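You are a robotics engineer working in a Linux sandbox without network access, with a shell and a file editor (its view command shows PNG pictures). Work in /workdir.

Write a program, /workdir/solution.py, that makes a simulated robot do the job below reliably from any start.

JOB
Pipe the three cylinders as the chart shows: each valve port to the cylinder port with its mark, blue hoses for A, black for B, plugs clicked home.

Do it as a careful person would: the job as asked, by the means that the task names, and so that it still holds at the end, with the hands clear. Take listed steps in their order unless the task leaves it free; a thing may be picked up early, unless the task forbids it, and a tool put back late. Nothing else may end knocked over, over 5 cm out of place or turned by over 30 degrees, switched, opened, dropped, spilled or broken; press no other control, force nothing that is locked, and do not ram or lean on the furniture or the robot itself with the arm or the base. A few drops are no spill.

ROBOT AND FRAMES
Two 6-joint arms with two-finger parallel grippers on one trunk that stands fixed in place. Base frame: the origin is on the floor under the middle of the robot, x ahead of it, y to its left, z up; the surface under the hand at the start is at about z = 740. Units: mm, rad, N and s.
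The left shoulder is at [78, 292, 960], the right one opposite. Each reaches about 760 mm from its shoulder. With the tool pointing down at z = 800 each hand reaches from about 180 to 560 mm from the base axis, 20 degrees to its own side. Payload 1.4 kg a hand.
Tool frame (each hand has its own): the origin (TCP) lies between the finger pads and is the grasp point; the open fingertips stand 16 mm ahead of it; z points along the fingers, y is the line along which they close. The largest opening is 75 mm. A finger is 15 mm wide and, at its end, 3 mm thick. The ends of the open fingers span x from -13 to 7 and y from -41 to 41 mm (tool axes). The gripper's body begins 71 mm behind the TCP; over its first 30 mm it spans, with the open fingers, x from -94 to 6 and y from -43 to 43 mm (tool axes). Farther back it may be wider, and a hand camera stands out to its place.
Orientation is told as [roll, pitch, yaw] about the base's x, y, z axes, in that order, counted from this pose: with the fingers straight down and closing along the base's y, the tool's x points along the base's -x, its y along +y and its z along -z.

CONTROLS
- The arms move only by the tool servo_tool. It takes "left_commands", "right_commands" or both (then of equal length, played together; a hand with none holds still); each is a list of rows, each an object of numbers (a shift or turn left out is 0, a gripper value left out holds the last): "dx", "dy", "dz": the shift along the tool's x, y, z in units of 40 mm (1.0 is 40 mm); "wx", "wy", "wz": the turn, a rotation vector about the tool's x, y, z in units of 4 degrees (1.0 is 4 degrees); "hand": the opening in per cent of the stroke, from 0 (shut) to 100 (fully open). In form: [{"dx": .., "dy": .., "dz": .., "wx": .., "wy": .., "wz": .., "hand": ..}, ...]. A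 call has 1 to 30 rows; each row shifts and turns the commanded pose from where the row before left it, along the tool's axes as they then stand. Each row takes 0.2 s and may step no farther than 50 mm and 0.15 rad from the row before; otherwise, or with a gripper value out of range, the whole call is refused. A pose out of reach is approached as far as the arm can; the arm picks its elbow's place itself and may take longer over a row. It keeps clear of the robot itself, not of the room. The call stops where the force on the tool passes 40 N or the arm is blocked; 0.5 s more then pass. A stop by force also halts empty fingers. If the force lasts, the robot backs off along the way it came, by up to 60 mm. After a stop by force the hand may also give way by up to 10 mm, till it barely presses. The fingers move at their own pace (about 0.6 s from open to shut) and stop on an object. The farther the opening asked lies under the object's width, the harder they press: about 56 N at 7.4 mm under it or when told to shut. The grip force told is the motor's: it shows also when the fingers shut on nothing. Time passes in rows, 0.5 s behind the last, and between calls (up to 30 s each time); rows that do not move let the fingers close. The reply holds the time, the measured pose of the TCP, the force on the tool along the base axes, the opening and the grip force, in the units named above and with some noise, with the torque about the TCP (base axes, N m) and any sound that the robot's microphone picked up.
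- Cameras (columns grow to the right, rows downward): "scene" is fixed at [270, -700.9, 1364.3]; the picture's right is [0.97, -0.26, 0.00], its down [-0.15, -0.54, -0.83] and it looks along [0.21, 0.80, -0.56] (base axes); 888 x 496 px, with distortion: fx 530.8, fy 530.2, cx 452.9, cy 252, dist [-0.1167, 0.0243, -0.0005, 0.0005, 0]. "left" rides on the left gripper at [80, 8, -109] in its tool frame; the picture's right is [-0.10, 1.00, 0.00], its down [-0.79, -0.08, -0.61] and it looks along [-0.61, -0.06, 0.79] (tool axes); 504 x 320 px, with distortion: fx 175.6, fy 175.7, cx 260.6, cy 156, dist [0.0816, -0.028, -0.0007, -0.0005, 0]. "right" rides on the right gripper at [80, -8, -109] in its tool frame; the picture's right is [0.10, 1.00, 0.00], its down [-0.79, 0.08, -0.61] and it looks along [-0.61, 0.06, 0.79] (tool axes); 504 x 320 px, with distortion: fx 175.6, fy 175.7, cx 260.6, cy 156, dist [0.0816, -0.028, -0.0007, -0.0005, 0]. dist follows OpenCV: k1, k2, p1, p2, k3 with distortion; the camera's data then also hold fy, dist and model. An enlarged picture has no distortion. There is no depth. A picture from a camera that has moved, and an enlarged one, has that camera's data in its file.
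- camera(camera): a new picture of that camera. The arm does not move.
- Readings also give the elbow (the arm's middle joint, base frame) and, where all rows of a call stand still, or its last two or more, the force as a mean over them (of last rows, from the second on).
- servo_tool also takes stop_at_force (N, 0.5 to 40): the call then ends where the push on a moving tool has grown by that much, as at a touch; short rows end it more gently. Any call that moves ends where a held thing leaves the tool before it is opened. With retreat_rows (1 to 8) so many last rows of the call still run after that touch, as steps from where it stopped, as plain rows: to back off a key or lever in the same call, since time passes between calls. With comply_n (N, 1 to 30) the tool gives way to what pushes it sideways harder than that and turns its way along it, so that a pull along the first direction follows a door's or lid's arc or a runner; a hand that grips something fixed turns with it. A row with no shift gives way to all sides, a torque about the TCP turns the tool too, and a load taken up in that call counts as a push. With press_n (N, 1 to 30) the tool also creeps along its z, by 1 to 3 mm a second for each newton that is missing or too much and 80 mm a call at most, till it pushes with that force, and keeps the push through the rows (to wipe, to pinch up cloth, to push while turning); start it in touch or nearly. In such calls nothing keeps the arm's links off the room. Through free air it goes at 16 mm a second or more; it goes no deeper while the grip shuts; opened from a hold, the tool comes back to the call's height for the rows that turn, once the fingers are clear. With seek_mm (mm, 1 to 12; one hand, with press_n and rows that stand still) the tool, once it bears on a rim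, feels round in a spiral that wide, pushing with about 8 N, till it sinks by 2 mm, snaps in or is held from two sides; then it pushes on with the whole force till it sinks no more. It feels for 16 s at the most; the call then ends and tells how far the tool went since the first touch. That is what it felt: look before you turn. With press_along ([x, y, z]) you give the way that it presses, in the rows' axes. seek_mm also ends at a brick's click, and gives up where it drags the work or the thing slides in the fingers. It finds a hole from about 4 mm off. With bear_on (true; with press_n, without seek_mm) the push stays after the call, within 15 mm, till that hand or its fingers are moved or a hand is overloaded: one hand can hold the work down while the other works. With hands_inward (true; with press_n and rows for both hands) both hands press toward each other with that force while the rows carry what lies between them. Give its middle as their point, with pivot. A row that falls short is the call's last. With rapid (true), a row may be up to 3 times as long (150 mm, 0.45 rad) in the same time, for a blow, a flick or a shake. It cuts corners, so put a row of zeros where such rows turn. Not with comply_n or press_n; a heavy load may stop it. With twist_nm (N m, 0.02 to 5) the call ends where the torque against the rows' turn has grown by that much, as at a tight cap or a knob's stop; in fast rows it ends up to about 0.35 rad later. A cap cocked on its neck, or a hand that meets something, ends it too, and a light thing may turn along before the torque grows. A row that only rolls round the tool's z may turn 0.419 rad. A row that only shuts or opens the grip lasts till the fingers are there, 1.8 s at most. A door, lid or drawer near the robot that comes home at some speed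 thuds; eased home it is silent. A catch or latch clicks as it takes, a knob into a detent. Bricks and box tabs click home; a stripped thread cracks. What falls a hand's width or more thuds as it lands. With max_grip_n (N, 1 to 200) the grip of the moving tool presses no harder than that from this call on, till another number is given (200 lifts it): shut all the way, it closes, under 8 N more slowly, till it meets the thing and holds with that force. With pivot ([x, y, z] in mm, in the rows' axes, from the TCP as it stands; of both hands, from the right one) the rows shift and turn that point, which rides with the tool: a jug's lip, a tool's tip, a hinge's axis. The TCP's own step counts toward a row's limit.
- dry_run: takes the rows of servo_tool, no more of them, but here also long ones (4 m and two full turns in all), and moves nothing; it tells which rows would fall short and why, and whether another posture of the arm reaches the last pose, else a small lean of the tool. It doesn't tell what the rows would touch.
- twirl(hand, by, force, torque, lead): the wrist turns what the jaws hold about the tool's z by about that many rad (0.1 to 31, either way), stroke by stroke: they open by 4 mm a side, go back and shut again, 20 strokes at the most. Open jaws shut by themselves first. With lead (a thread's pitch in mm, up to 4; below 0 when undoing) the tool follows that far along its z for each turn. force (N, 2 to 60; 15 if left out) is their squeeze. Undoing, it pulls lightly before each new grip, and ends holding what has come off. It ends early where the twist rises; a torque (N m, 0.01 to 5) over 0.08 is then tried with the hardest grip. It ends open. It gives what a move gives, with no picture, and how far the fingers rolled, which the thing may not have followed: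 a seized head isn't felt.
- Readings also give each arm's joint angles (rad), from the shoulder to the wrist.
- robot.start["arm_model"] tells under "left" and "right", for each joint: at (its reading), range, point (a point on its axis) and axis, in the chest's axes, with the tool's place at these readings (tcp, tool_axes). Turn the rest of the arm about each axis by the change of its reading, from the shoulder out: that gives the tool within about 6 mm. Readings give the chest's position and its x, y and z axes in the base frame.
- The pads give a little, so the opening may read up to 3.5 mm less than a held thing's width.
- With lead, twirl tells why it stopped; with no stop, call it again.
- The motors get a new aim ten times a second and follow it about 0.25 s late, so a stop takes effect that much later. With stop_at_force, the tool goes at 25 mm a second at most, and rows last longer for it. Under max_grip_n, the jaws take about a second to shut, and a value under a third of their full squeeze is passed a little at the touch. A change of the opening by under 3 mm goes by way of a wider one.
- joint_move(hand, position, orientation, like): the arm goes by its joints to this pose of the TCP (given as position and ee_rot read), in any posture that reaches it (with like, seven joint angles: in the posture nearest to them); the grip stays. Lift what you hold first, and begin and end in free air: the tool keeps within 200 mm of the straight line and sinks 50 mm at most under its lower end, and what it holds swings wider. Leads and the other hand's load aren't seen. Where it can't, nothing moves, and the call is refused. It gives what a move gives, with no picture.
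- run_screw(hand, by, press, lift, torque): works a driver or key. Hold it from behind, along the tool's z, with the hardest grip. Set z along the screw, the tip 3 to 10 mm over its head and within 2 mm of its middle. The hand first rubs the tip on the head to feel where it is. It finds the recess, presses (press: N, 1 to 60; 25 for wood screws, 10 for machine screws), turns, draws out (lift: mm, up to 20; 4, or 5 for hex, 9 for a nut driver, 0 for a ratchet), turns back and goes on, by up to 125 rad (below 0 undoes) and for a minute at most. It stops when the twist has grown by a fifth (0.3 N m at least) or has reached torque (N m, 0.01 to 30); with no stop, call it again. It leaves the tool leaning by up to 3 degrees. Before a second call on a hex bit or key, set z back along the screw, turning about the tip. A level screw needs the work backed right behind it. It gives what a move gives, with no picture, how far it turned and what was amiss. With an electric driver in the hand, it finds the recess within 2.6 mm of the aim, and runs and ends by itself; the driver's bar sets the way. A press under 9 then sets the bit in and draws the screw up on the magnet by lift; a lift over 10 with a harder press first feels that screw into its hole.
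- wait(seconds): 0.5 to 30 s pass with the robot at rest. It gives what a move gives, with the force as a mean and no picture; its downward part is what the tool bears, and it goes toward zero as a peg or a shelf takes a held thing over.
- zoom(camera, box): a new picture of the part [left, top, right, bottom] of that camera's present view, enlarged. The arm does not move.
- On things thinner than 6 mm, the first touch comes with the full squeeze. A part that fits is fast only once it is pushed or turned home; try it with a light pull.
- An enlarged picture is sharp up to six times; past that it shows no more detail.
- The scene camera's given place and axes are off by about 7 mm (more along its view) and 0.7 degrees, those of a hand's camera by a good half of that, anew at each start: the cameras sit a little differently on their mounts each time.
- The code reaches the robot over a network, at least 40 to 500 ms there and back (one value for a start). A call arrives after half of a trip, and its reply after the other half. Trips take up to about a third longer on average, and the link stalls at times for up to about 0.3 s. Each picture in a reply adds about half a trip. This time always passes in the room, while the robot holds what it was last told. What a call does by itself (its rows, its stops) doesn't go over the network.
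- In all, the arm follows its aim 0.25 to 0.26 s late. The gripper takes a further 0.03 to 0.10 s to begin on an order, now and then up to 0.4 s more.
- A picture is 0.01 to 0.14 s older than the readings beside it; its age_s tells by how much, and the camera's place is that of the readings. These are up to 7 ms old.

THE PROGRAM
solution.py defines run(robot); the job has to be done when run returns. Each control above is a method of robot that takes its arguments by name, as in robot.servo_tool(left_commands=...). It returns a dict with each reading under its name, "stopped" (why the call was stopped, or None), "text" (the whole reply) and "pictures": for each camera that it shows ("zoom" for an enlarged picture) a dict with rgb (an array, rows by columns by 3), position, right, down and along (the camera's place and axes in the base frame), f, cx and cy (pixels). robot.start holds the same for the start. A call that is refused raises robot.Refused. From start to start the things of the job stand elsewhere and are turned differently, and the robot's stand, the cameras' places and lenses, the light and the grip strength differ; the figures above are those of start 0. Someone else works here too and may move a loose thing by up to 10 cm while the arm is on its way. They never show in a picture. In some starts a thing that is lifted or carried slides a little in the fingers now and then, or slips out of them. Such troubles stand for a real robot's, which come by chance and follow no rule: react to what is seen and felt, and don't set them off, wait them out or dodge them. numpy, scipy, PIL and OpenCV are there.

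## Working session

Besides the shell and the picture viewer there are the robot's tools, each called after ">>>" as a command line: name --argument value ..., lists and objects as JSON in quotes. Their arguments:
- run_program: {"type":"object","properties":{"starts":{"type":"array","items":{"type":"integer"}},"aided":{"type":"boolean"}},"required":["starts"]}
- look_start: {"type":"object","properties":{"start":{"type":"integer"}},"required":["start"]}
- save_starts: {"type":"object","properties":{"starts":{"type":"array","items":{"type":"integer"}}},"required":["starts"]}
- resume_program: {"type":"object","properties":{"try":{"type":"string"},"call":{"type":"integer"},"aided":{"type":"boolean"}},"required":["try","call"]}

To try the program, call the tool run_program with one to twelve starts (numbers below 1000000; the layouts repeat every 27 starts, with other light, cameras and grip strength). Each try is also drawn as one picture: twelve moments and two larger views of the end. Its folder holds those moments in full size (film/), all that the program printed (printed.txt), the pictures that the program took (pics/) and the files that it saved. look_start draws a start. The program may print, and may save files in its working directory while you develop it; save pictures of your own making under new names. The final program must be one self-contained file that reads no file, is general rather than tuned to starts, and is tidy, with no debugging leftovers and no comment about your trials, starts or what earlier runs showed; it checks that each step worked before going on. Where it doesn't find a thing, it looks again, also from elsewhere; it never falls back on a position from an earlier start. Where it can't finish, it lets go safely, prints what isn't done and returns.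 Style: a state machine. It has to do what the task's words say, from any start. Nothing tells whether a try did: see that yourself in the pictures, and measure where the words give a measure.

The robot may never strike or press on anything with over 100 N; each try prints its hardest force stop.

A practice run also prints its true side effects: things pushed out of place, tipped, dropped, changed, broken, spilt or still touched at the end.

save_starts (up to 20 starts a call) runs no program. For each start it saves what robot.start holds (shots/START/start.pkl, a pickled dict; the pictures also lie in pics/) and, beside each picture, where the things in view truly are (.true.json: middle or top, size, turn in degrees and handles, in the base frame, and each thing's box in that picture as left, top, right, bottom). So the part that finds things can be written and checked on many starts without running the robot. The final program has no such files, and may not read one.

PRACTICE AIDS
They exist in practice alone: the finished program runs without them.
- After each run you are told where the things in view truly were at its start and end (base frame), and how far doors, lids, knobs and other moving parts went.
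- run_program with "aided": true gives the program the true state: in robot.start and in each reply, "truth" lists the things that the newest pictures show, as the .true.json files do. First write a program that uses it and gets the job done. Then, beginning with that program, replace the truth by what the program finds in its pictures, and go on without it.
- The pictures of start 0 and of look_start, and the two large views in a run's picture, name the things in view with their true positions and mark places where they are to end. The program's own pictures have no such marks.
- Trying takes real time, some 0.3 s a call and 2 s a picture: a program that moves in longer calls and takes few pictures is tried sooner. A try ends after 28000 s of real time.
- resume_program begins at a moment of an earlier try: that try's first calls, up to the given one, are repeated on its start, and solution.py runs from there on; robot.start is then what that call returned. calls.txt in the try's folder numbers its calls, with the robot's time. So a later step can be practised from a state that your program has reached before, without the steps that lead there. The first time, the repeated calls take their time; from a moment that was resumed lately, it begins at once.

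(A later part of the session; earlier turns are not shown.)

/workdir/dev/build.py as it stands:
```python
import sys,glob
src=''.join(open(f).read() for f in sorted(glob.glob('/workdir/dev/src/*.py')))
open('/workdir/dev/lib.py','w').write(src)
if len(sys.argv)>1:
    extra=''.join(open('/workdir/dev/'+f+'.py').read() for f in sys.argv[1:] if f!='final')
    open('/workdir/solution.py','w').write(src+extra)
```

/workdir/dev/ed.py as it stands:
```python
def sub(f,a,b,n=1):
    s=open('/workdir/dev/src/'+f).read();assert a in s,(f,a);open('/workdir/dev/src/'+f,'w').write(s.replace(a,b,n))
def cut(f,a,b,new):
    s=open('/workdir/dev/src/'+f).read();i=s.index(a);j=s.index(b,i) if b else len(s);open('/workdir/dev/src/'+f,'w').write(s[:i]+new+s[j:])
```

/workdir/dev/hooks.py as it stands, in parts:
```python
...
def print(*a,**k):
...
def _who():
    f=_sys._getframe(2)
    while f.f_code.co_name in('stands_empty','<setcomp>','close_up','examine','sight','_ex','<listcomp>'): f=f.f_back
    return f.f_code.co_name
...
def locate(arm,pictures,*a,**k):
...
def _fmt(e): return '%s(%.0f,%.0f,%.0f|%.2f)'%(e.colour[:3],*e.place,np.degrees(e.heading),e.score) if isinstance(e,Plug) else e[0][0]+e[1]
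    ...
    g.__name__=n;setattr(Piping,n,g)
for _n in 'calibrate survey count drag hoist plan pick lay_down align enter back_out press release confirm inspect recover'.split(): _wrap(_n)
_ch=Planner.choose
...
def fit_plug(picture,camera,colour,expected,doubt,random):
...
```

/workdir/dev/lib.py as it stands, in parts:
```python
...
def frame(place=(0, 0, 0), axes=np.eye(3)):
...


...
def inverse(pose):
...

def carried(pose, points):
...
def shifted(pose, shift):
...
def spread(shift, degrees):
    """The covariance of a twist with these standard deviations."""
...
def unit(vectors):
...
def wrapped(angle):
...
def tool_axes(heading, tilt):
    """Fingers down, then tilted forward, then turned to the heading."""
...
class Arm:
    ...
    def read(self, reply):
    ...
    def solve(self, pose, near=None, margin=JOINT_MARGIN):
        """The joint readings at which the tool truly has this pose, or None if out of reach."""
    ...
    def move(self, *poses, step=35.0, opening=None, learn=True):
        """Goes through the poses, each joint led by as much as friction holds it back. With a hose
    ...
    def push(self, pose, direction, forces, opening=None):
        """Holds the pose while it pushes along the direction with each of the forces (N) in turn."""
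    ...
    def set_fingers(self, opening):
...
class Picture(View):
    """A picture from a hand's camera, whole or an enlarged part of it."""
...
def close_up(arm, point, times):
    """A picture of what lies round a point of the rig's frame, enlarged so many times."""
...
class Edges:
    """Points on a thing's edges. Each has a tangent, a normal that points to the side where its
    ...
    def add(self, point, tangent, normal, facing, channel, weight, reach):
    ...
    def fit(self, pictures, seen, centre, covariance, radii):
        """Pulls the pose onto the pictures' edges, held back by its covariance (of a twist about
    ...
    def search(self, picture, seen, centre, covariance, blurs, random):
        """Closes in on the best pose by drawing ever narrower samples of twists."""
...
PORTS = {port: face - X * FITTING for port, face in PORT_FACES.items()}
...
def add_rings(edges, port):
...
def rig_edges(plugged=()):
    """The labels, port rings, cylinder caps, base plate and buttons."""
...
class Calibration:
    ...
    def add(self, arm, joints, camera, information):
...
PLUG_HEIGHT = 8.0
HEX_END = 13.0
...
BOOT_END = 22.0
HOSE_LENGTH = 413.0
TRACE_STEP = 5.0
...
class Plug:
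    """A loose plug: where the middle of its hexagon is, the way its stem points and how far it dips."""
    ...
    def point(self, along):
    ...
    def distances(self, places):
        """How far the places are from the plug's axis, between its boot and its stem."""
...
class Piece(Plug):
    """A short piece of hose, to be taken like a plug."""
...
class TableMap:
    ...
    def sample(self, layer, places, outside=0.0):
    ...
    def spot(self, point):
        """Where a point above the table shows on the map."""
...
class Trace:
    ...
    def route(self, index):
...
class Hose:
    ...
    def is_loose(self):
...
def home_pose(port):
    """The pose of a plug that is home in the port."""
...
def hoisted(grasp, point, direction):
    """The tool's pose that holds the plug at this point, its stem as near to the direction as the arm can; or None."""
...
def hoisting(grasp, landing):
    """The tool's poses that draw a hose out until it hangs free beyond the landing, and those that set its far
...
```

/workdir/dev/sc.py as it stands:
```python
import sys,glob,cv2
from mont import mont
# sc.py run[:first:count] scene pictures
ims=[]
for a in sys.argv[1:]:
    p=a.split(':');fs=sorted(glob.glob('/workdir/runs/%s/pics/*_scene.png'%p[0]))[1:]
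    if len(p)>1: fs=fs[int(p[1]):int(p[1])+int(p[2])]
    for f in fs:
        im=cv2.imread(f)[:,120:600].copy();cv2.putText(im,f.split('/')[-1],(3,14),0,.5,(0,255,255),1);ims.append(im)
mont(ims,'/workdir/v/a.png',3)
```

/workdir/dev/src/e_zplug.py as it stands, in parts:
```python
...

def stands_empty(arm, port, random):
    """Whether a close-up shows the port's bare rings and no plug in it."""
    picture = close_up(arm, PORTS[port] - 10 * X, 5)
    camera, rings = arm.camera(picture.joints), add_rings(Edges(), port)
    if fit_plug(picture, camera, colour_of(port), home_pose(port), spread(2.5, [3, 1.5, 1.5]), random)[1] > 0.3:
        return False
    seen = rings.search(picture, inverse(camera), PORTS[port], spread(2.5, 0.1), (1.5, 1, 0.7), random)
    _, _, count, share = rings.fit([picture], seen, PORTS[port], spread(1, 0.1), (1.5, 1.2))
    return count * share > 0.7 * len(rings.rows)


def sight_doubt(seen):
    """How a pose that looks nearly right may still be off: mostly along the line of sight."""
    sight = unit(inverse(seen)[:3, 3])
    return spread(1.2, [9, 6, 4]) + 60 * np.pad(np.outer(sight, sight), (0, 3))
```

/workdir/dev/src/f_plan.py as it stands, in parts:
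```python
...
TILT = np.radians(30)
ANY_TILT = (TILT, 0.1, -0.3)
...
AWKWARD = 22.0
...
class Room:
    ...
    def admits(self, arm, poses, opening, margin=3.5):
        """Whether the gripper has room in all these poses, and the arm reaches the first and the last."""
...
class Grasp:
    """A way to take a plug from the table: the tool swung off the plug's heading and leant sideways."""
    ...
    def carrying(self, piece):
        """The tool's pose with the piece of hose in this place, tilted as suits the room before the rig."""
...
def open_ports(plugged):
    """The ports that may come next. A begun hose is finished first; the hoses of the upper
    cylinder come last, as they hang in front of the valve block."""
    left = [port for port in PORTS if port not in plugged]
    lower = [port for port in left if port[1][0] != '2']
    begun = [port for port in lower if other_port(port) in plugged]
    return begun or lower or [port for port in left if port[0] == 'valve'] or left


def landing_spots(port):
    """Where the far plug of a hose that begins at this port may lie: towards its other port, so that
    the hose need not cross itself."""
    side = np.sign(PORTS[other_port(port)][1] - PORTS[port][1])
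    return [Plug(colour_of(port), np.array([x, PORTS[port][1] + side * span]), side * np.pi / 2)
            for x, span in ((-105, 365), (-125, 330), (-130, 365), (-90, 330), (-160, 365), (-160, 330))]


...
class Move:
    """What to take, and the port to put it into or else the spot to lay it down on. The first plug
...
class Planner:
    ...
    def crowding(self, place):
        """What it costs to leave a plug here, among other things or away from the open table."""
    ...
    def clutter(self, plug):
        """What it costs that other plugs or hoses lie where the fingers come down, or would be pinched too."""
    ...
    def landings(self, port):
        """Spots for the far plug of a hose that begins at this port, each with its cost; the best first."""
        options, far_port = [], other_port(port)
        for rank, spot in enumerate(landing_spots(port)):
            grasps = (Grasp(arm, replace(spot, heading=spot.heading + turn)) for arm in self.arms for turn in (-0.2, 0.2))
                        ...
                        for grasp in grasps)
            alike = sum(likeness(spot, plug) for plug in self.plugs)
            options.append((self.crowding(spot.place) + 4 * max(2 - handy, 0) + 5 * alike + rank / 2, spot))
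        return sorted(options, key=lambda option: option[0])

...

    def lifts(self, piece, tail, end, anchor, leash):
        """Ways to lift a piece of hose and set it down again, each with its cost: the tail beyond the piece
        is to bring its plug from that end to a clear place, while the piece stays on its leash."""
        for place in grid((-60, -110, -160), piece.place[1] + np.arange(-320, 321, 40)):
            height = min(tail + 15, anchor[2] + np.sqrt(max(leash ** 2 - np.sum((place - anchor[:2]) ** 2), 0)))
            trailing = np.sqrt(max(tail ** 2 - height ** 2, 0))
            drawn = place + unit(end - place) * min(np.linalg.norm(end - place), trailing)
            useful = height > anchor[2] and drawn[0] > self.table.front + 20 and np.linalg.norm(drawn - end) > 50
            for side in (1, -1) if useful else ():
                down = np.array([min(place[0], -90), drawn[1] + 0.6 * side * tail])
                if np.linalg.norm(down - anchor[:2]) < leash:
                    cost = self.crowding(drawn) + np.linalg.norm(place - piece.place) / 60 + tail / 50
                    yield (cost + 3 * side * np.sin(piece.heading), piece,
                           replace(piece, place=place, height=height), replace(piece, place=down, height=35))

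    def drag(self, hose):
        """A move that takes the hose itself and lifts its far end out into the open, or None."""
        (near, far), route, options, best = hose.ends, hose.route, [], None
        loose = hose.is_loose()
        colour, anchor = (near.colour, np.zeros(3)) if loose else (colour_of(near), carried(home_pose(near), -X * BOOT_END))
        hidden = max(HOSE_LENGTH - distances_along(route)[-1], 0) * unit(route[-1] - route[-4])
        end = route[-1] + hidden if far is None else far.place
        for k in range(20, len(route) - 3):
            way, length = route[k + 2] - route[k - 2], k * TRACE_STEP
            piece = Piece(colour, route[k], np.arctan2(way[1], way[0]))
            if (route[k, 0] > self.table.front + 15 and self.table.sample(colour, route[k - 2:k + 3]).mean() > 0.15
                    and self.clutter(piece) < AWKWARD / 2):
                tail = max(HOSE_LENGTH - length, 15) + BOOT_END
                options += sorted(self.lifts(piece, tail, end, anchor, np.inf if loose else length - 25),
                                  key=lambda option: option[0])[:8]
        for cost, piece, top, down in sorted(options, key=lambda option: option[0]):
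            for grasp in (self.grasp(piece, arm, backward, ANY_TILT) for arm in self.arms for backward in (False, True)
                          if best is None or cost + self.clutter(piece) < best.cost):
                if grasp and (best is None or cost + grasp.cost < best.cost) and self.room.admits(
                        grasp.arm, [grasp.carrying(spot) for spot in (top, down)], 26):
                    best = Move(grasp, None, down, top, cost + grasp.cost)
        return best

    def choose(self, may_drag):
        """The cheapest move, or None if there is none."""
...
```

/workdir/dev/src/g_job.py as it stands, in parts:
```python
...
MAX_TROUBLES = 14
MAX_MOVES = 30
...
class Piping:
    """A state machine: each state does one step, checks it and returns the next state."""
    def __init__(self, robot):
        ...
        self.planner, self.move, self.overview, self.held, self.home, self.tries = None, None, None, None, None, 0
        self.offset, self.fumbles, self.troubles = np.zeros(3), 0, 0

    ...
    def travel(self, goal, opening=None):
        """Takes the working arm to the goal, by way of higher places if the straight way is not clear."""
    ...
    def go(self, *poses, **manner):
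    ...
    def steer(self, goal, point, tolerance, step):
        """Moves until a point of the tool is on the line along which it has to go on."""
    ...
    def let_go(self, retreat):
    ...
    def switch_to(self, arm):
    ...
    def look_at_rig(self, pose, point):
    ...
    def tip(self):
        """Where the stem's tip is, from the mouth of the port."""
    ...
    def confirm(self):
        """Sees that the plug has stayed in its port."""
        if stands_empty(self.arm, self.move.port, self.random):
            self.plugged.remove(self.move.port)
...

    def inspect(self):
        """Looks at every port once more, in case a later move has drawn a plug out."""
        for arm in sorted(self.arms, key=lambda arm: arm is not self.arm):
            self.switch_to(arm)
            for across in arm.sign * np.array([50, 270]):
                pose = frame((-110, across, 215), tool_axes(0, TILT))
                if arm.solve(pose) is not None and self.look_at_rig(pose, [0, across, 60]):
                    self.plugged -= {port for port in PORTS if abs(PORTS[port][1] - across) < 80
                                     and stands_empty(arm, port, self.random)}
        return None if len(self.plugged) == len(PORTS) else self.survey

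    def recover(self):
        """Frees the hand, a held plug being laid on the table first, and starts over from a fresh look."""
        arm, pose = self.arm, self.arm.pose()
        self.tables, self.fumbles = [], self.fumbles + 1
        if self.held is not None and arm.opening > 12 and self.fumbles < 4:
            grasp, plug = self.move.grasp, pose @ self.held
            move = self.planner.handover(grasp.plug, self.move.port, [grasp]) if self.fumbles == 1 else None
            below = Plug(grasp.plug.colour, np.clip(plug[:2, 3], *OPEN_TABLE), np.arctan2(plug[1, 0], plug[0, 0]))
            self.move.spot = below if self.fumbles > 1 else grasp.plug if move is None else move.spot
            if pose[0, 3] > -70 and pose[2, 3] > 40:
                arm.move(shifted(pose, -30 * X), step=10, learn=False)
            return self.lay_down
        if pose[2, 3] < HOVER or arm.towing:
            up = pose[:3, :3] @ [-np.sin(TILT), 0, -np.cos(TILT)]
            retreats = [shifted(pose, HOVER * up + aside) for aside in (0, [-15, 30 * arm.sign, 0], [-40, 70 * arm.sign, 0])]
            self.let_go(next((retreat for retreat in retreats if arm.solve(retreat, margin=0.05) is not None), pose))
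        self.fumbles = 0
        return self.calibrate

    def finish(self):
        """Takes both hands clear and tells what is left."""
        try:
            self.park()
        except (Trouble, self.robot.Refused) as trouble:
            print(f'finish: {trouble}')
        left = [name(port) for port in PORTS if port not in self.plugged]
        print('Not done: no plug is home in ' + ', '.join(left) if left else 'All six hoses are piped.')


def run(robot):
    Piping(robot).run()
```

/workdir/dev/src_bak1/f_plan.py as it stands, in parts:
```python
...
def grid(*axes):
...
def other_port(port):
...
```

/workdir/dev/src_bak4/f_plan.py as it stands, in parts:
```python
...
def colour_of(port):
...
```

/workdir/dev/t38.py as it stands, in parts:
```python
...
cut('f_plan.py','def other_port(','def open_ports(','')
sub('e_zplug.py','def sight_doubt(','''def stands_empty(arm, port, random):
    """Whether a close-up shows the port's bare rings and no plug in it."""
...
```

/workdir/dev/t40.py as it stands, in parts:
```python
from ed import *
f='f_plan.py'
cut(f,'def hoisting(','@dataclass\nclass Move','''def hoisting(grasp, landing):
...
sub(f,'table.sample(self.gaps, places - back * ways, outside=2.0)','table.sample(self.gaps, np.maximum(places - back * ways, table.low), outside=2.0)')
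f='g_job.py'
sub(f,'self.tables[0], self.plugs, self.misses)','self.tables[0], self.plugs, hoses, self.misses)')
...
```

View /workdir/v/a.png

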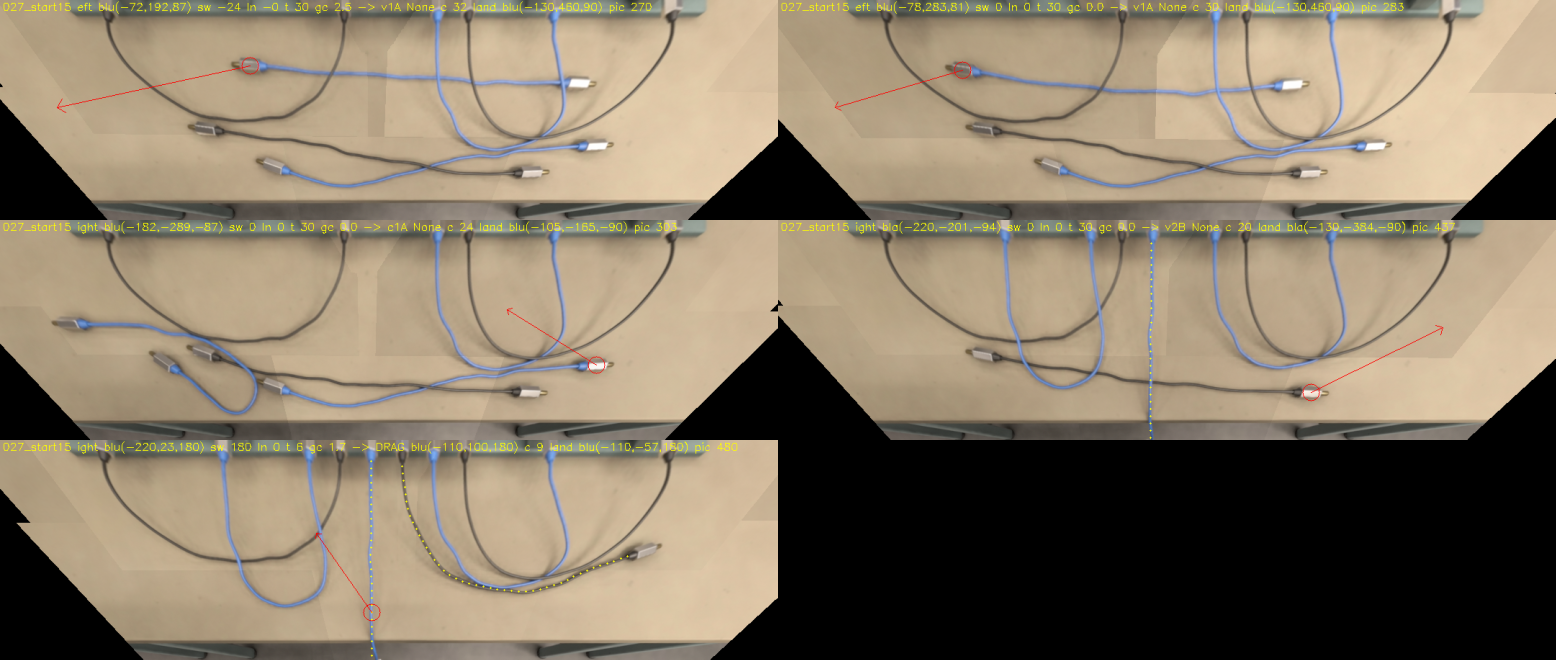

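```bash
cd /workdir/dev; python3 - <<'EOF'
from ed import *
# order: begun hose first
cut('f_plan.py','''    lower = [port for port in left if port[1][0] != '2']''','\n\ndef landing_spots','''    begun = [port for port in left if other_port(port) in plugged]
    return begun or [port for port in left if port[1][0] != '2'] or [port for port in left if port[0] == 'valve']
''')
sub('f_plan.py',"options.append((self.crowding(spot.place) + 4 * max(2 - handy, 0) + 5 * alike + rank / 2, spot))",
"""crowding = (self.crowding(spot.place) + self.crowding(spot.point(-35))) / 2
            options.append((crowding + 4 * max(2 - handy, 0) + 5 * alike + rank / 2, spot))""")
cut('f_plan.py','    def lifts(self','    def choose(self','''    def lifts(self, piece, tail, end, anchor, leash):
        """Ways to lift a piece of hose and set it down pointing away from the anchor, each with its cost: the
        tail beyond the piece is to bring its plug from that end to a clear place, the piece staying on its leash."""
        low, high = 25 + 0.3 * tail, min(tail + 15, anchor[2] + 0.9 * leash)
        for place in grid((-50, -80, -120, -160), anchor[1] + np.arange(-400, 401, 25)):
            span, way = np.linalg.norm(place - anchor[:2]), unit(place - anchor[:2])
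            rest, heading = place + 0.85 * tail * way, np.arctan2(way[1], way[0])
            turn = abs(wrapped(heading - piece.heading))
            if (0.6 * leash < np.hypot(span, low - anchor[2]) < leash and turn < 2 and rest[0] > self.table.front + 40
                    and np.linalg.norm(rest - end) > 50):
                top = anchor[:2] + way * min(span, np.sqrt(leash ** 2 - (high - anchor[2]) ** 2))
                cost = self.crowding(rest) + np.linalg.norm(place - piece.place) / 60 + turn + (tail / 70) ** 2
                yield cost, piece, Piece(piece.colour, top, heading, height=high), Piece(piece.colour, place, heading, height=low)

    def drag(self, hose):
        """A move that takes the hose itself and lifts its far end out into the open, or None."""
        (near, far), route, options, best = hose.ends, hose.route, [], None
        if hose.is_loose():
            colour, anchor, slack = near.colour, np.r_[route[0], 0], 100
        else:
            colour, anchor, slack = colour_of(near), carried(home_pose(near), -X * BOOT_END), -50
        for k in range(24, len(route) - 3):
            way, length = route[k + 2] - route[k - 2], k * TRACE_STEP
            piece = Piece(colour, route[k], np.arctan2(way[1], way[0]))
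            if (route[k, 0] > self.table.front + 15 and self.table.sample(colour, route[k - 2:k + 3]).mean() > 0.15
                    and self.clutter(piece) < AWKWARD / 2 and all(plug.distances(route[k:k + 1]) > 20 for plug in self.plugs)):
                tail, end = max(HOSE_LENGTH - length, 15) + BOOT_END, route[-1] if far is None else far.place
                options += sorted(self.lifts(piece, tail, end, anchor, length + slack), key=lambda option: option[0])[:8]
        for cost, piece, top, down in sorted(options, key=lambda option: option[0]):
            for grasp in (self.grasp(piece, arm, backward, ANY_TILT) for arm in self.arms for backward in (False, True)
                          if best is None or cost + self.clutter(piece) < best.cost):
                if grasp and (best is None or cost + grasp.cost < best.cost) and self.room.admits(
                        grasp.arm, [grasp.carrying(spot) for spot in (top, down)], 26):
                    best = Move(grasp, None, down, top, cost + grasp.cost)
        return best

''')
cut('e_zplug.py','def stands_empty','def sight_doubt','''def protrusion(arm, port, random):
    """How far a close-up shows the port's plug to stand out of its home; infinite if it shows the bare rings."""
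    picture = close_up(arm, PORTS[port] - 10 * X, 5)
    camera, rings, home = arm.camera(picture.joints), add_rings(Edges(), port), home_pose(port)
    pose, agreement = fit_plug(picture, camera, colour_of(port), shifted(home, -3 * X), spread([4, 2, 2], [3, 2, 2]), random)
    if agreement > 0.3:
        miss, sight = (pose - home)[:3, 3], pose[:3, 3] - camera[:3, 3]
        return miss[2] * sight[0] / sight[2] - miss[0]
    seen = rings.search(picture, inverse(camera), PORTS[port], spread(2.5, 0.1), (1.5, 1, 0.7), random)
    _, _, count, share = rings.fit([picture], seen, PORTS[port], spread(1, 0.1), (1.5, 1.2))
    return np.inf if count * share > 0.7 * len(rings.rows) else 0.0


''')
sub('g_job.py',"if stands_empty(self.arm, self.move.port, self.random):","if np.isinf(protrusion(self.arm, self.move.port, self.random)):")
cut('g_job.py','    def inspect(self)','    def recover(self)','''    def inspect(self):
        """Looks at every port once more, in case a later move has drawn a plug out."""
        for arm in sorted(self.arms, key=lambda arm: arm is not self.arm):
            self.switch_to(arm)
            for across in arm.sign * np.array([70, 270]):
                pose = frame((-110, across, 215), tool_axes(0, TILT))
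                if arm.solve(pose) is not None and self.look_at_rig(pose, [0, across, 60]):
                    for port in [port for port in PORTS if abs(PORTS[port][1] - across) < 80]:
                        gap = protrusion(arm, port, self.random)
                        self.unseated.discard(port)
                        if np.isinf(gap):
                            self.plugged.remove(port)
                            return self.survey
                        if gap > 4.5:
                            self.unseated.add(port)
                            self.move = Move(Grasp(arm, Plug(colour_of(port), PORTS[port][:2] - [HEX_END + gap, 0], 0)), port)
                            return self.reseat
        return None

    def reseat(self):
        """Takes a plug that has been drawn partly out of its port, and pushes it home again."""
        arm, grasp, self.troubles = self.arm, self.move.grasp, self.troubles + 1
        pose = shifted(grasp.pose(), Z * (PORTS[self.move.port][2] - PLUG_HEIGHT))
        self.travel(shifted(pose, [-10, 0, 45]), 26)
        locate(arm, [Picture(arm), close_up(arm, PORTS[self.move.port], 2.2)], rig_edges(self.plugged), self.random)
        self.steer(shifted(pose, 25 * Z), np.zeros(3), 1.2, step=10)
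        self.steer(pose, np.zeros(3), 1.2, step=7)
        arm.set_fingers(0)
        if 13 < arm.opening < 18.2:
            arm.push(shifted(pose, X * (PORTS[self.move.port][0] - HEX_END + 2 - grasp.plug.place[0])), X, [*range(2, 25, 2), 24])
            arm.push(arm.pose(), X, (8, 2))
        self.let_go(shifted(arm.pose(), [-12, 0, 60]))
        return self.survey

''')
sub('g_job.py',"self.offset, self.fumbles, self.troubles = np.zeros(3), 0, 0","self.unseated, self.offset, self.fumbles, self.troubles = set(), np.zeros(3), 0, 0")
sub('g_job.py',"if port not in self.plugged]\n        print(","if port not in self.plugged - self.unseated]\n        print(")
s=open('hooks.py').read().replace("'stands_empty'","'protrusion'").replace("confirm inspect recover","confirm inspect reseat recover")
s=s.replace("def run(robot):","""_pr=protrusion
def protrusion(arm,port,random):
    r=_pr(arm,port,random);print('   out',_fmt(port),'%.1f'%r)
    if r>4.5: print('seat: %s stands out %.0f'%(_fmt(port),r))
    return r
def run(robot):""")
open('hooks.py','w').write(s)
EOF
python3 build.py; python3 pl.py 027_start14:345 027_start14:405 027_start10:245 027_start15:575 027_start12:528 027_start7:480 027_start3:150 027_start11:100
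```

```text
027_start14:345 2.5s 2.4s v1A-?:0 bla(-159,-203,-99)-?:0
  -> left blu(-220,98,173) None blu(-80,195,108) blu(-69,161,108) h194 t -17 gc 3 c 18
027_start14:405 2.4s 2.8s blu(-161,-178,119)-?:0 v1A-?:0
  -> left blu(-218,64,171) None blu(-80,195,108) blu(-70,163,108) h198 t -17 gc 3 c 17
027_start10:245 3.7s 0.4s bla(-212,-239,-91)-?:0 v1B-?:0
  -> left bla(-240,69,-166) None bla(-50,-93,-91) bla(-49,-21,-91) h212 t 30 gc 1 c 22
027_start15:575 2.4s 1.9s v2A-?:0
  -> right blu(-222,47,-171) None blu(-120,-131,-116) blu(-81,-52,-116) h212 t 6 gc 2 c 15
027_start12:528 2.6s 4.7s blu(-116,335,59)-v2A:40
  -> left blu(-176,239,59) None blu(-160,244,117) blu(-160,244,117) h100 t 30 gc 1 c 4
027_start7:480 2.5s 2.2s blu(-146,287,-172)-v2A:40
  -> left blu(-92,240,64) None blu(-120,319,104) blu(-120,319,104) h60 t 30 gc 1 c 4
027_start3:150 4.1s 1.0s v3B-?:0
  -> right bla(-137,-107,179) None bla(-50,-120,-97) bla(-50,-120,-97) h118 t 30 gc 0 c 23
027_start11:100 5.0s 0.9s blu(-221,163,90)-?:0 v1B-?:0
  -> left bla(-202,64,165) None bla(-80,182,105) bla(-63,118,105) h180 t 30 gc 0 c 16
```

View /workdir/v/a.png

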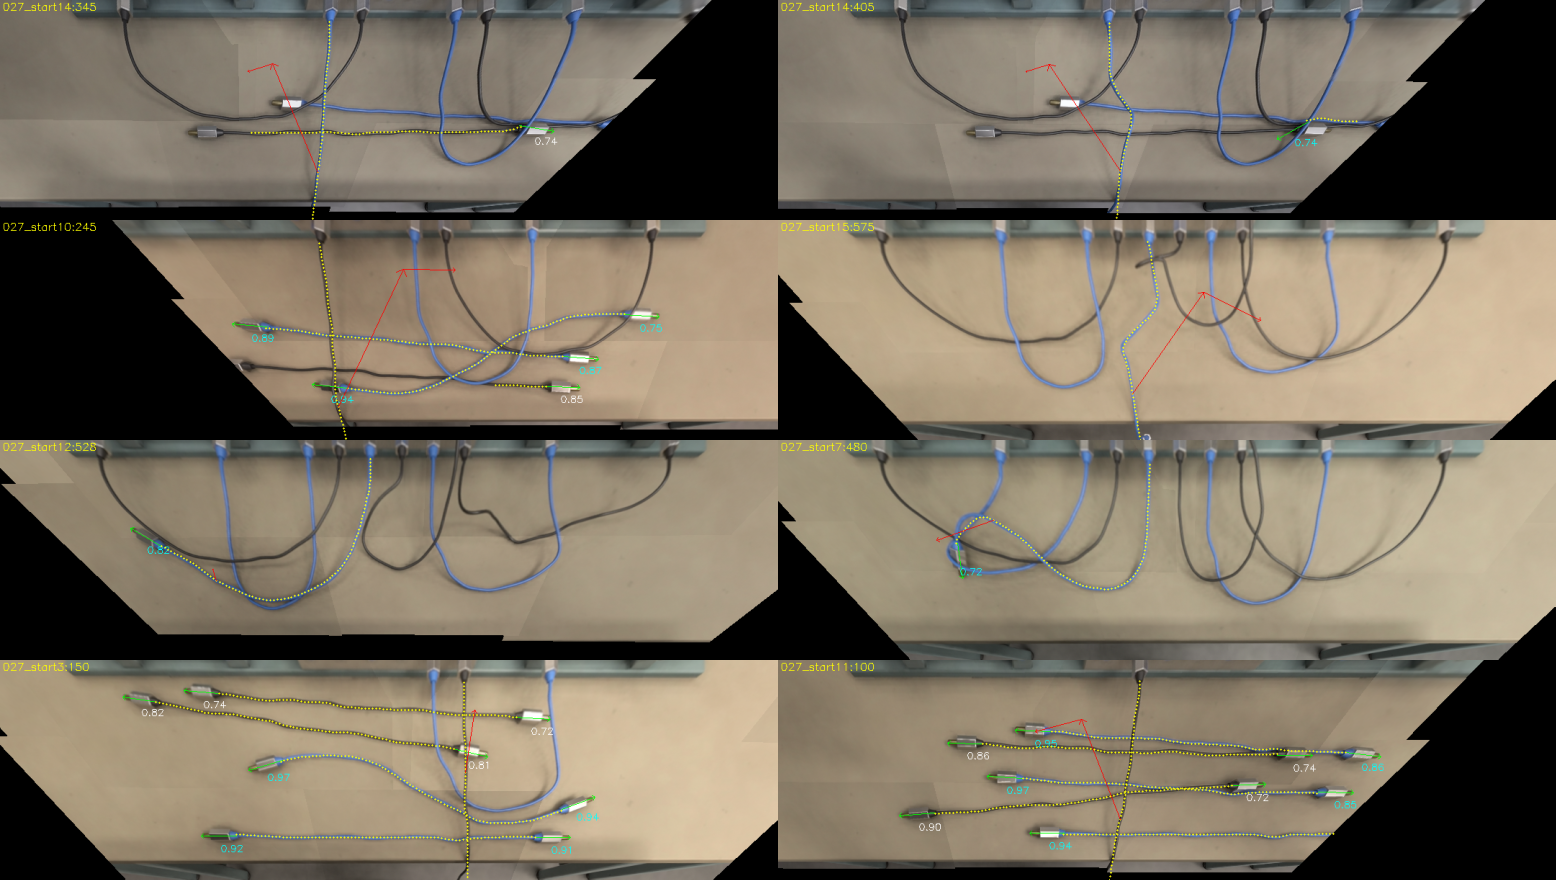

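```bash
cd /workdir/dev; python3 - <<'EOF'
from ed import *
sub('g_job.py',"for port in [port for port in PORTS if abs(PORTS[port][1] - across) < 80]:","for port in sorted(port for port in self.plugged if abs(PORTS[port][1] - across) < 80):")
EOF
cat > exp3.py <<'EOF'

_h=Piping.hoist;_sv=Piping.survey;_prs=Piping.press;_ONCE=[]
def hoist(s):
    if _ONCE: return _h(s)
    _ONCE.append(1);arm,l=s.arm,s.move.landing;rise,arc=hoisting(s.move.grasp,l)
    s.hoses=[h for h in s.hoses if s.move.grasp.plug not in h.ends]
    s.go(*rise,learn=False);arm.towing=False
    y=np.sign(l.place[1])*470
    s.go(hoisted(s.move.grasp,np.array([-320,y,520.]),Z),step=12,learn=False);s.robot.wait(seconds=4)
    s.go(hoisted(s.move.grasp,np.array([-320,y,400.]),Z),step=12,learn=False)
    s.go(hoisted(s.move.grasp,np.array([-200,y*.6,170.]),Z+2*X),step=20,learn=False)
    arm.towing=True;return s.align
def survey(s):
    if len(s.plugged)==2: return s.inspect
    return _sv(s)
def press(s):
    if len(s.plugged)==1 and len(_ONCE)==1:
        _ONCE.append(2);s.arm.move(shifted(s.arm.pose(),-X*max(s.tip()[0]-7,0)),step=2,learn=False);return s.release
    return _prs(s)
_lg=Piping.let_go
def let_go(s,r):
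    d=_sys._getframe(1).f_code.co_name=='drag'
    if d: s.robot.camera(camera='scene')
    _lg(s,r)
    if d: s.robot.camera(camera='scene')
Piping.hoist=hoist;Piping.survey=survey;Piping.press=press;Piping.let_go=let_go;MAX_MOVES=6;MAX_TROUBLES=3
EOF
python3 build.py hooks lim exp3
```

```text
(no output)
```

>>> run_program --starts '[11,12,8,14]' --aided true

```text
start 11: the program ran to its end; ended at 135 s after 77 calls; force stops 0; side effects: pp blue hose3 a on the floor; pp blue hose3 b on the floor; picture: runs/032_start11/film.png
truly, at the start (base frame, mm): blue air hose middle [296.0, -63.0, 743.0]; blue hose plug middle [297.0, 165.0, 748.0], turned 0.0 degrees; blue hose plug middle [295.0, -292.0, 748.0], turned 180.0 degrees; black air hose middle [344.0, 117.0, 744.0]; black hose plug middle [323.0, 345.0, 748.0], turned 5.0 degrees; black hose plug middle [364.0, -111.0, 748.0], turned -178.0 degrees; blue air hose middle [362.0, -4.0, 743.0]; blue hose plug middle [374.0, 224.0, 748.0], turned -2.0 degrees; blue hose plug middle [353.0, -232.0, 748.0], turned 179.0 degrees; black air hose middle [415.0, 51.0, 743.0]; black hose plug middle [422.0, 279.0, 748.0], turned -2.0 degrees; black hose plug middle [407.0, -177.0, 748.0], turned 178.0 degrees; blue air hose middle [425.0, -45.0, 743.0]; blue hose plug middle [444.0, 183.0, 748.0], turned -5.0 degrees; blue hose plug middle [406.0, -273.0, 748.0], turned 175.0 degrees; black air hose middle [476.0, 20.0, 743.0]
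truly, at the end (base frame, mm): blue air hose middle [296.0, -63.0, 743.0]; blue hose plug middle [297.0, 165.0, 748.0], turned 0.0 degrees; blue hose plug middle [295.0, -292.0, 748.0], turned 180.0 degrees; black air hose middle [344.0, 117.0, 744.0]; black hose plug middle [323.0, 345.0, 748.0], turned 5.0 degrees; black hose plug middle [364.0, -111.0, 748.0], turned -178.0 degrees; blue air hose middle [362.0, -4.0, 743.0]; blue hose plug middle [374.0, 224.0, 748.0], turned -2.0 degrees; blue hose plug middle [353.0, -232.0, 748.0], turned 179.0 degrees; black air hose middle [407.0, 65.0, 743.0]; black hose plug middle [422.0, 293.0, 748.0], turned -1.0 degrees; black hose plug middle [405.0, -162.0, 748.0], turned -169.0 degrees; blue air hose middle [276.0, 474.0, 31.0]; blue hose plug middle [178.0, 408.0, 10.0], turned -76.0 degrees; black air hose middle [476.0, 20.0, 743.0]; black hose plug middle [466.0, 249.0, 748.0], turned 3.0 degrees
0 plugged

start 12: the program ran to its end; ended at 372 s after 204 calls; force stops 0; side effects: pp blue hose2 a on the floor; pp blue hose2 b on the floor; picture: runs/032_start12/film.png
truly, at the start (base frame, mm): blue air hose middle [261.0, 48.0, 743.0]; blue hose plug middle [255.0, 276.0, 748.0], turned 1.0 degrees; blue hose plug middle [267.0, -181.0, 748.0], turned -179.0 degrees; black air hose middle [299.0, 48.0, 743.0]; black hose plug middle [292.0, 276.0, 748.0], turned 2.0 degrees; black hose plug middle [307.0, -181.0, 748.0], turned -178.0 degrees; blue air hose middle [340.0, -42.0, 743.0]; blue hose plug middle [330.0, 186.0, 748.0], turned 3.0 degrees; blue hose plug middle [350.0, -270.0, 748.0], turned -177.0 degrees; black air hose middle [365.0, 59.0, 743.0]; black hose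 plug middle [371.0, 288.0, 748.0], turned -2.0 degrees; black hose plug middle [359.0, -169.0, 748.0], turned 178.0 degrees; blue air hose middle [398.0, -29.0, 743.0]; blue hose plug middle [402.0, 200.0, 748.0], turned -1.0 degrees; blue hose plug middle [394.0, -257.0, 748.0], turned 179.0 degrees; black air hose middle [418.0, 60.0, 743.0]
truly, at the end (base frame, mm): blue air hose middle [261.0, 48.0, 743.0]; blue hose plug middle [267.0, -181.0, 748.0], turned -179.0 degrees; black air hose middle [299.0, 48.0, 743.0]; black hose plug middle [307.0, -181.0, 748.0], turned -178.0 degrees; blue air hose middle [270.0, 285.0, 3.0]; black air hose middle [365.0, 59.0, 743.0]; black hose plug middle [371.0, 288.0, 748.0], turned -2.0 degrees; black hose plug middle [359.0, -169.0, 748.0], turned 178.0 degrees; blue air hose middle [397.0, -25.0, 743.0]; blue hose plug middle [396.0, 204.0, 748.0], turned 2.0 degrees; blue hose plug middle [395.0, -254.0, 748.0], turned 179.0 degrees; black air hose middle [353.0, 201.0, 763.0]; black hose plug middle [445.0, 57.0, 790.0], turned -90.0 degrees; black hose plug middle [445.0, 345.0, 790.0], turned -90.0 degrees
2 plugged

start 8: the program ran to its end; ended at 504 s after 278 calls; force stops 0; side effects: none; picture: runs/032_start8/film.png
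truly, at the start (base frame, mm): blue air hose middle [324.0, -147.0, 743.0]; blue hose plug middle [298.0, 77.0, 748.0], turned 14.0 degrees; blue hose plug middle [297.0, -372.0, 748.0], turned 167.0 degrees; black air hose middle [319.0, -65.0, 744.0]; black hose plug middle [344.0, 155.0, 748.0], turned 11.0 degrees; black hose plug middle [295.0, -287.0, 748.0], turned -170.0 degrees; blue air hose middle [377.0, -78.0, 743.0]; blue hose plug middle [391.0, 150.0, 748.0], turned -3.0 degrees; blue hose plug middle [363.0, -306.0, 748.0], turned 176.0 degrees; black air hose middle [404.0, -5.0, 743.0]; black hose plug middle [399.0, 223.0, 748.0], turned 1.0 degrees; black hose plug middle [409.0, -234.0, 748.0], turned -179.0 degrees; blue air hose middle [446.0, -97.0, 743.0]; blue hose plug middle [444.0, 132.0, 748.0], turned 0.0 degrees; blue hose plug middle [447.0, -325.0, 748.0], turned -180.0 degrees; black air hose middle [486.0, -58.0, 743.0]
truly, at the end (base frame, mm): blue air hose middle [323.0, -147.0, 743.0]; blue hose plug middle [298.0, 77.0, 748.0], turned 14.0 degrees; blue hose plug middle [297.0, -372.0, 748.0], turned 167.0 degrees; black air hose middle [320.0, -67.0, 746.0]; black hose plug middle [344.0, 155.0, 748.0], turned 11.0 degrees; black hose plug middle [297.0, -288.0, 749.0], turned -173.0 degrees; blue air hose middle [377.0, -80.0, 743.0]; blue hose plug middle [391.0, 148.0, 748.0], turned -4.0 degrees; blue hose plug middle [363.0, -308.0, 748.0], turned 177.0 degrees; black air hose middle [396.0, -258.0, 799.0]; black hose plug middle [495.0, -395.0, 790.0], turned -91.0 degrees; black hose plug middle [495.0, -145.0, 790.0], turned -90.0 degrees; blue air hose middle [446.0, -97.0, 743.0]; blue hose plug middle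 [444.0, 132.0, 748.0], turned 0.0 degrees; blue hose plug middle [447.0, -325.0, 748.0], turned -180.0 degrees; black air hose middle [486.0, -58.0, 743.0]
2 plugged

start 14: the program ran to its end; ended at 162 s after 83 calls; force stops 0; side effects: pp black hose3 a on the floor; pp black hose3 b on the floor; picture: runs/032_start14/film.png
truly, at the start (base frame, mm): blue air hose middle [254.0, -39.0, 743.0]; blue hose plug middle [246.0, 189.0, 748.0], turned 2.0 degrees; blue hose plug middle [262.0, -267.0, 748.0], turned -178.0 degrees; black air hose middle [305.0, 25.0, 743.0]; black hose plug middle [302.0, 253.0, 748.0], turned 1.0 degrees; black hose plug middle [308.0, -204.0, 748.0], turned -179.0 degrees; blue air hose middle [329.0, -91.0, 743.0]; blue hose plug middle [344.0, 137.0, 748.0], turned -4.0 degrees; blue hose plug middle [314.0, -319.0, 748.0], turned 176.0 degrees; black air hose middle [356.0, 55.0, 743.0]; black hose plug middle [344.0, 283.0, 748.0], turned 3.0 degrees; black hose plug middle [369.0, -173.0, 748.0], turned -177.0 degrees; blue air hose middle [384.0, -36.0, 743.0]; blue hose plug middle [393.0, 192.0, 748.0], turned -2.0 degrees; blue hose plug middle [375.0, -265.0, 748.0], turned 178.0 degrees; black air hose middle [421.0, 43.0, 743.0]
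truly, at the end (base frame, mm): blue air hose middle [254.0, -39.0, 743.0]; blue hose plug middle [246.0, 189.0, 748.0], turned 2.0 degrees; blue hose plug middle [262.0, -267.0, 748.0], turned -178.0 degrees; black air hose middle [305.0, 25.0, 743.0]; black hose plug middle [302.0, 253.0, 748.0], turned 1.0 degrees; black hose plug middle [308.0, -204.0, 748.0], turned -179.0 degrees; blue air hose middle [329.0, -91.0, 743.0]; blue hose plug middle [344.0, 137.0, 748.0], turned -4.0 degrees; blue hose plug middle [314.0, -319.0, 748.0], turned 176.0 degrees; black air hose middle [356.0, 55.0, 743.0]; black hose plug middle [344.0, 283.0, 748.0], turned 3.0 degrees; black hose plug middle [369.0, -173.0, 748.0], turned -177.0 degrees; blue air hose middle [384.0, -37.0, 743.0]; blue hose plug middle [393.0, 191.0, 748.0], turned -2.0 degrees; blue hose plug middle [375.0, -266.0, 748.0], turned 176.0 degrees; black air hose middle [134.0, -572.0, 3.0]
0 plugged
```

```bash
cd /workdir/dev; python3 st.py 032 | cut -c1-500; for d in ../runs/032*; do echo $d; grep -E '^PLAN [0-9]|^\w+: |Error|   out|extra' $d/dev.txt | cut -c1-170; done
```

```text
032_start11 [hoist: left arm was held back on its way] [lay_down: left arm was held back on its way]x3 calls 77 real 192
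032_start12 [hoist: left arm was held back on its way] v1B c1B [seat: c1B stands out 6]x2 calls 204 real 441
032_start14 [hoist: right arm was held back on its way] [lay_down: right arm was held back on its way]x3 calls 83 real 208
032_start8 v3B - D - D c3B [seat: c3B stands out 5]x2 calls 278 real 639
../runs/032_start11
PLAN 11s left blu(-74,182,85|0.83) sw 0 ln 0 t 30 gc 0.0 -> v1A None c 23 land blu(-105,460,90|0.00) pic 46
hoist: the left arm was held back on its way
lay_down: the left arm was held back on its way
lay_down: the left arm was held back on its way
lay_down: the left arm was held back on its way
   extra 77 {'heard': 'thud, thud'}
../runs/032_start12
PLAN 9s left blu(-139,185,94|0.97) sw -24 ln -0 t 30 gc 2.5 -> v1A None c 26 land blu(-105,460,90|0.00) pic 44
hoist: the left arm was held back on its way
   extra 72 {'heard': 'thud, thud'}
PLAN 5s left bla(-40,288,87|0.85) sw -12 ln -0 t 30 gc 1.3 -> v1B None c 15 land bla(-105,422,90|0.00) pic 61
   extra 121 {'heard': 'snap'}
   out v1B -0.2
PLAN 0s left bla(-84,419,82|0.87) sw 0 ln 0 t 30 gc 0.0 -> c1B None c 0  pic 90
   out c1B 6.1
seat: c1B stands out 6
   out v1B -0.6
   out c1B 5.6
seat: c1B stands out 6
   extra 183 {'heard': 'snap'}
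   out v1B -0.6
   out c1B -0.9
../runs/032_start14
PLAN 5s right bla(-44,-184,-88|0.77) sw 0 ln 0 t 30 gc 0.0 -> v3B None c 29 land bla(-105,-460,-90|0.00) pic 58
hoist: the right arm was held back on its way
   extra 77 {'the right forearm leant on something, up to 80 N': '', 'hardest press of base, trunk or arm so far': '57 N'}
lay_down: the right arm was held back on its way
   extra 78 {'hardest press of base, trunk or arm so far': '57 N'}
   extra 79 {'hardest press of base, trunk or arm so far': '57 N'}
lay_down: the right arm was held back on its way
   extra 80 {'hardest press of base, trunk or arm so far': '57 N'}
   extra 81 {'hardest press of base, trunk or arm so far': '57 N'}
lay_down: the right arm was held back on its way
   extra 82 {'hardest press of base, trunk or arm so far': '57 N'}
   extra 83 {'heard': 'thud, thud, thud', 'hardest press of base, trunk or arm so far': '57 N'}
../runs/032_start8
PLAN 6s right bla(-109,-181,-88|0.74) sw 0 ln 0 t 30 gc 0.0 -> v3B None c 21 land bla(-105,-460,-90|0.00) pic 46
   extra 88 {'heard': 'snap'}
   out v3B -0.7
PLAN 2s right bla(-217,-119,-178|0.00) sw 180 ln 0 t 6 gc 1.7 -> DRAG bla(-80,-195,-108|0.00) c 16 land bla(-69,-161,-108|0.00) pic 108
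PLAN 2s right bla(-213,-193,157|0.00) sw 168 ln -0 t 30 gc 8.8 -> DRAG bla(-120,-270,-113|0.00) c 15 land bla(-120,-270,-113|0.00) pic 156
PLAN 0s right bla(-96,-310,-65|0.83) sw 0 ln 0 t 30 gc 0.0 -> c3B None c 0  pic 169
   out c3B 5.2
seat: c3B stands out 5
   out v3B 0.4
   out c3B 5.3
seat: c3B stands out 5
   extra 257 {'heard': 'snap'}
   out v3B 0.4
   out c3B -1.1
```

```bash
cd /workdir/dev; for s in 11 12 14; do grep -A14 '^   gap' ../runs/032_start$s/dev.txt | head -16 | cut -c1-200; echo; done; grep -A14 'seat:' ../runs/032_start8/dev.txt | cut -c1-160 | head -40; grep -c . ../runs/032_start8/calls.txt; tail -48 ../runs/032_start8/calls.txt | cut -c1-150 | head -32
```

```text
   gap 16.0
   ! 69 servo_tool None ["left hand out of reach, approached as far as the arm can: row 6 (row 6: the arm would meet the robot's body; short by 21.0 mm and 0.07 rad)"]
hoist: the left arm was held back on its way
recover call 69 pic 50
   ! 71 servo_tool None ["left hand out of reach, approached as far as the arm can: row 2 (row 2: the arm would meet the robot's body; short by 17.0 mm and 0.052 rad)"]
lay_down: the left arm was held back on its way
recover call 71 pic 50
   ! 73 servo_tool None ["left hand out of reach, approached as far as the arm can: row 1 (row 1: the arm would meet the robot's body; short by 10.0 mm and 0.035 rad)"]
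lay_down: the left arm was held back on its way
recover call 73 pic 50
   ! 75 servo_tool None ["left hand out of reach, approached as far as the arm can: row 1 (row 1: the arm would meet the robot's body; short by 10.0 mm and 0.035 rad)"]
lay_down: the left arm was held back on its way
recover call 75 pic 50
   extra 77 {'heard': 'thud, thud'}
Not done: no plug is home in valve 1A, valve 1B, valve 2A, valve 2B, valve 3A, valve 3B, cylinder 1A, cylinder 1B, cylinder 2A, cylinder 2B, cylinder 3A, cylinder 3B

   gap 15.8
   ! 66 servo_tool None ["left hand out of reach, approached as far as the arm can: row 3 (row 3: the arm would meet the robot's body; short by 11.0 mm and 0.052 rad)"]
hoist: the left arm was held back on its way
recover call 66 pic 48
   extra 72 {'heard': 'thud, thud'}
   loc 48 survey left (462, 0.82) [-0.5 -0.1 -0.5  0.1 -0.   0. ]
   fit count 56 0.41 [ 1.6  4.6 -4.7  0.   2.  -0.4] bla(-111,-168,-90|0.76)
   fit count 58 0.24 [10.1  3.3 -3.2 -5.4  5.8 10.3] blu(-66,-62,73|0.52)
   count 10 unseen 2 0
PLAN 5s left bla(-40,288,87|0.85) sw -12 ln -0 t 30 gc 1.3 -> v1B None c 15 land bla(-105,422,90|0.00) pic 61
   links blu(-202,-181,-89|0.95)-blu(-212,276,91|0.94):24 blu(-66,199,88|0.90)-blu(-75,-258,-92|0.90):24 bla(-97,287,88|0.89)-bla(-109,-167,-90|0.76):91 bla(-40,288,87|0.85)-bla(-61,-169,-90|0.81):91 
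   loc 61 plan left (67, 0.66) None
pick call 85 pic 63
   fit pick 63 0.60 [  1.   -1.2  -4.3 -11.6  -1.3  -0.1] bla(-40,288,87|0.85)
   steer 3 [-0.1 -0.2 -0. ]
   gap 15.7

   gap 15.8
   ! 75 servo_tool None ["right hand out of reach, approached as far as the arm can: row 3 (row 3: the arm would meet the robot's body; short by 6.0 mm and 0.035 rad)"]
hoist: the right arm was held back on its way
recover call 75 pic 62
   ! 77 servo_tool stopped in row 4 (right hand): the arm was blocked (forearm on the robot's  []
   extra 77 {'the right forearm leant on something, up to 80 N': '', 'hardest press of base, trunk or arm so far': '57 N'}
lay_down: the right arm was held back on its way
recover call 77 pic 62
   extra 78 {'hardest press of base, trunk or arm so far': '57 N'}
   ! 79 servo_tool None ["right hand out of reach, approached as far as the arm can: row 7 (row 7: the arm would meet the robot's body; short by 20.0 mm and 0.07 rad)"]
   extra 79 {'hardest press of base, trunk or arm so far': '57 N'}
lay_down: the right arm was held back on its way
recover call 79 pic 62
   extra 80 {'hardest press of base, trunk or arm so far': '57 N'}
   ! 81 servo_tool None ["right hand out of reach, approached as far as the arm can: row 2 (row 2: the arm would meet the robot's body; short by 29.0 mm and 0.105 rad)"]

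seat: c3B stands out 5
   loc 185 look_at_rig right (801, 0.9) [-0.5 -0.1 -0.4 -0.3 -0.2 -0. ]
   fit inspect 188 0.70 [  3.4  -0.2  -0.8 -13.9  -0.8   0.2] 
   out v3B 0.4
   loc 190 look_at_rig right (503, 0.83) [ 0.  -0.4 -0.   0.4 -0.2  0.2]
   fit inspect 193 0.62 [ 0.2 -1.5 -2.7  1.1 -0.2  0.2] 
   out c3B 5.3
seat: c3B stands out 5
   loc 195 reseat right (210, 0.81) [ 0.4  0.7  0.5  0.5 -0.2  0.2]
   steer 1 [-0.2 -0.1  0.3]
   steer 5 [-0.3 -1.4  0. ]
   ! 257 servo_tool stopped in row 13 (right hand): the arm was blocked; the commanded pose is  []
   extra 257 {'heard': 'snap'}
   loc 198 look_at_rig right (810, 0.9) [-0.4  0.2 -0.4 -0.3 -0.2 -0.1]
   fit inspect 201 0.70 [  3.7  -0.1  -1.1 -13.6  -1.    0.2] 
   out v3B 0.4
   loc 203 look_at_rig right (496, 0.81) [-0.4 -0.6 -0.2  0.3 -0.2  0.2]
   fit inspect 206 0.62 [  6.6  -1.5  -2.6 -10.4  -0.3  -0.2] 
   out c3B -1.1
   loc 208 look_at_rig left (853, 0.9) [-0.1  0.3 -0.4  0.1 -0.  -0. ]
   loc 211 look_at_rig left (525, 0.83) [ 3.5 -0.1 -0.7 -0.3  0.1 -0.4]
Not done: no plug is home in valve 1A, valve 1B, valve 2A, valve 2B, valve 3A, cylinder 1A, cylinder 1B, cylinder 2A, cylinder 2B, cylinder 3A
278
231 427.5 s zoom
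232 429.1 s camera
233 429.6 s zoom
234 431.3 s servo_tool
235 432.3 s servo_tool
236 433.7 s servo_tool
237 436.2 s servo_tool
238 436.5 s zoom
239 441.3 s servo_tool
240 441.6 s camera
241 442.1 s zoom
242 442.7 s zoom
243 446.9 s servo_tool
244 447.2 s camera
245 447.7 s zoom
246 448.3 s zoom
247 452.3 s servo_tool
248 452.6 s camera
249 453.1 s zoom
250 455.1 s servo_tool
251 457.2 s servo_tool
252 458.6 s servo_tool
253 460.1 s servo_tool
254 461.5 s servo_tool
255 463.0 s servo_tool
256 464.4 s servo_tool
257 468.3 s servo_tool
258 469.9 s servo_tool
259 470.9 s servo_tool
260 472.4 s servo_tool
261 474.8 s servo_tool
262 475.8 s joint_move
```

```bash
cd /workdir/dev; python3 rv.py 032_start8:100:3; cp ../v/a.png ../v/b.png; python3 sc.py 032_start8:0:4; python3 - <<'EOF'
import cv2,numpy as np
a=cv2.imread('/workdir/v/b.png');b=cv2.imread('/workdir/v/a.png');w=max(a.shape[1],b.shape[1]);P=lambda i:np.pad(i,((0,0),(0,w-i.shape[1]),(0,0)))
cv2.imwrite('/workdir/v/a.png',np.vstack([P(a),P(b[:496])]))
EOF
```

```text
(no output)
```

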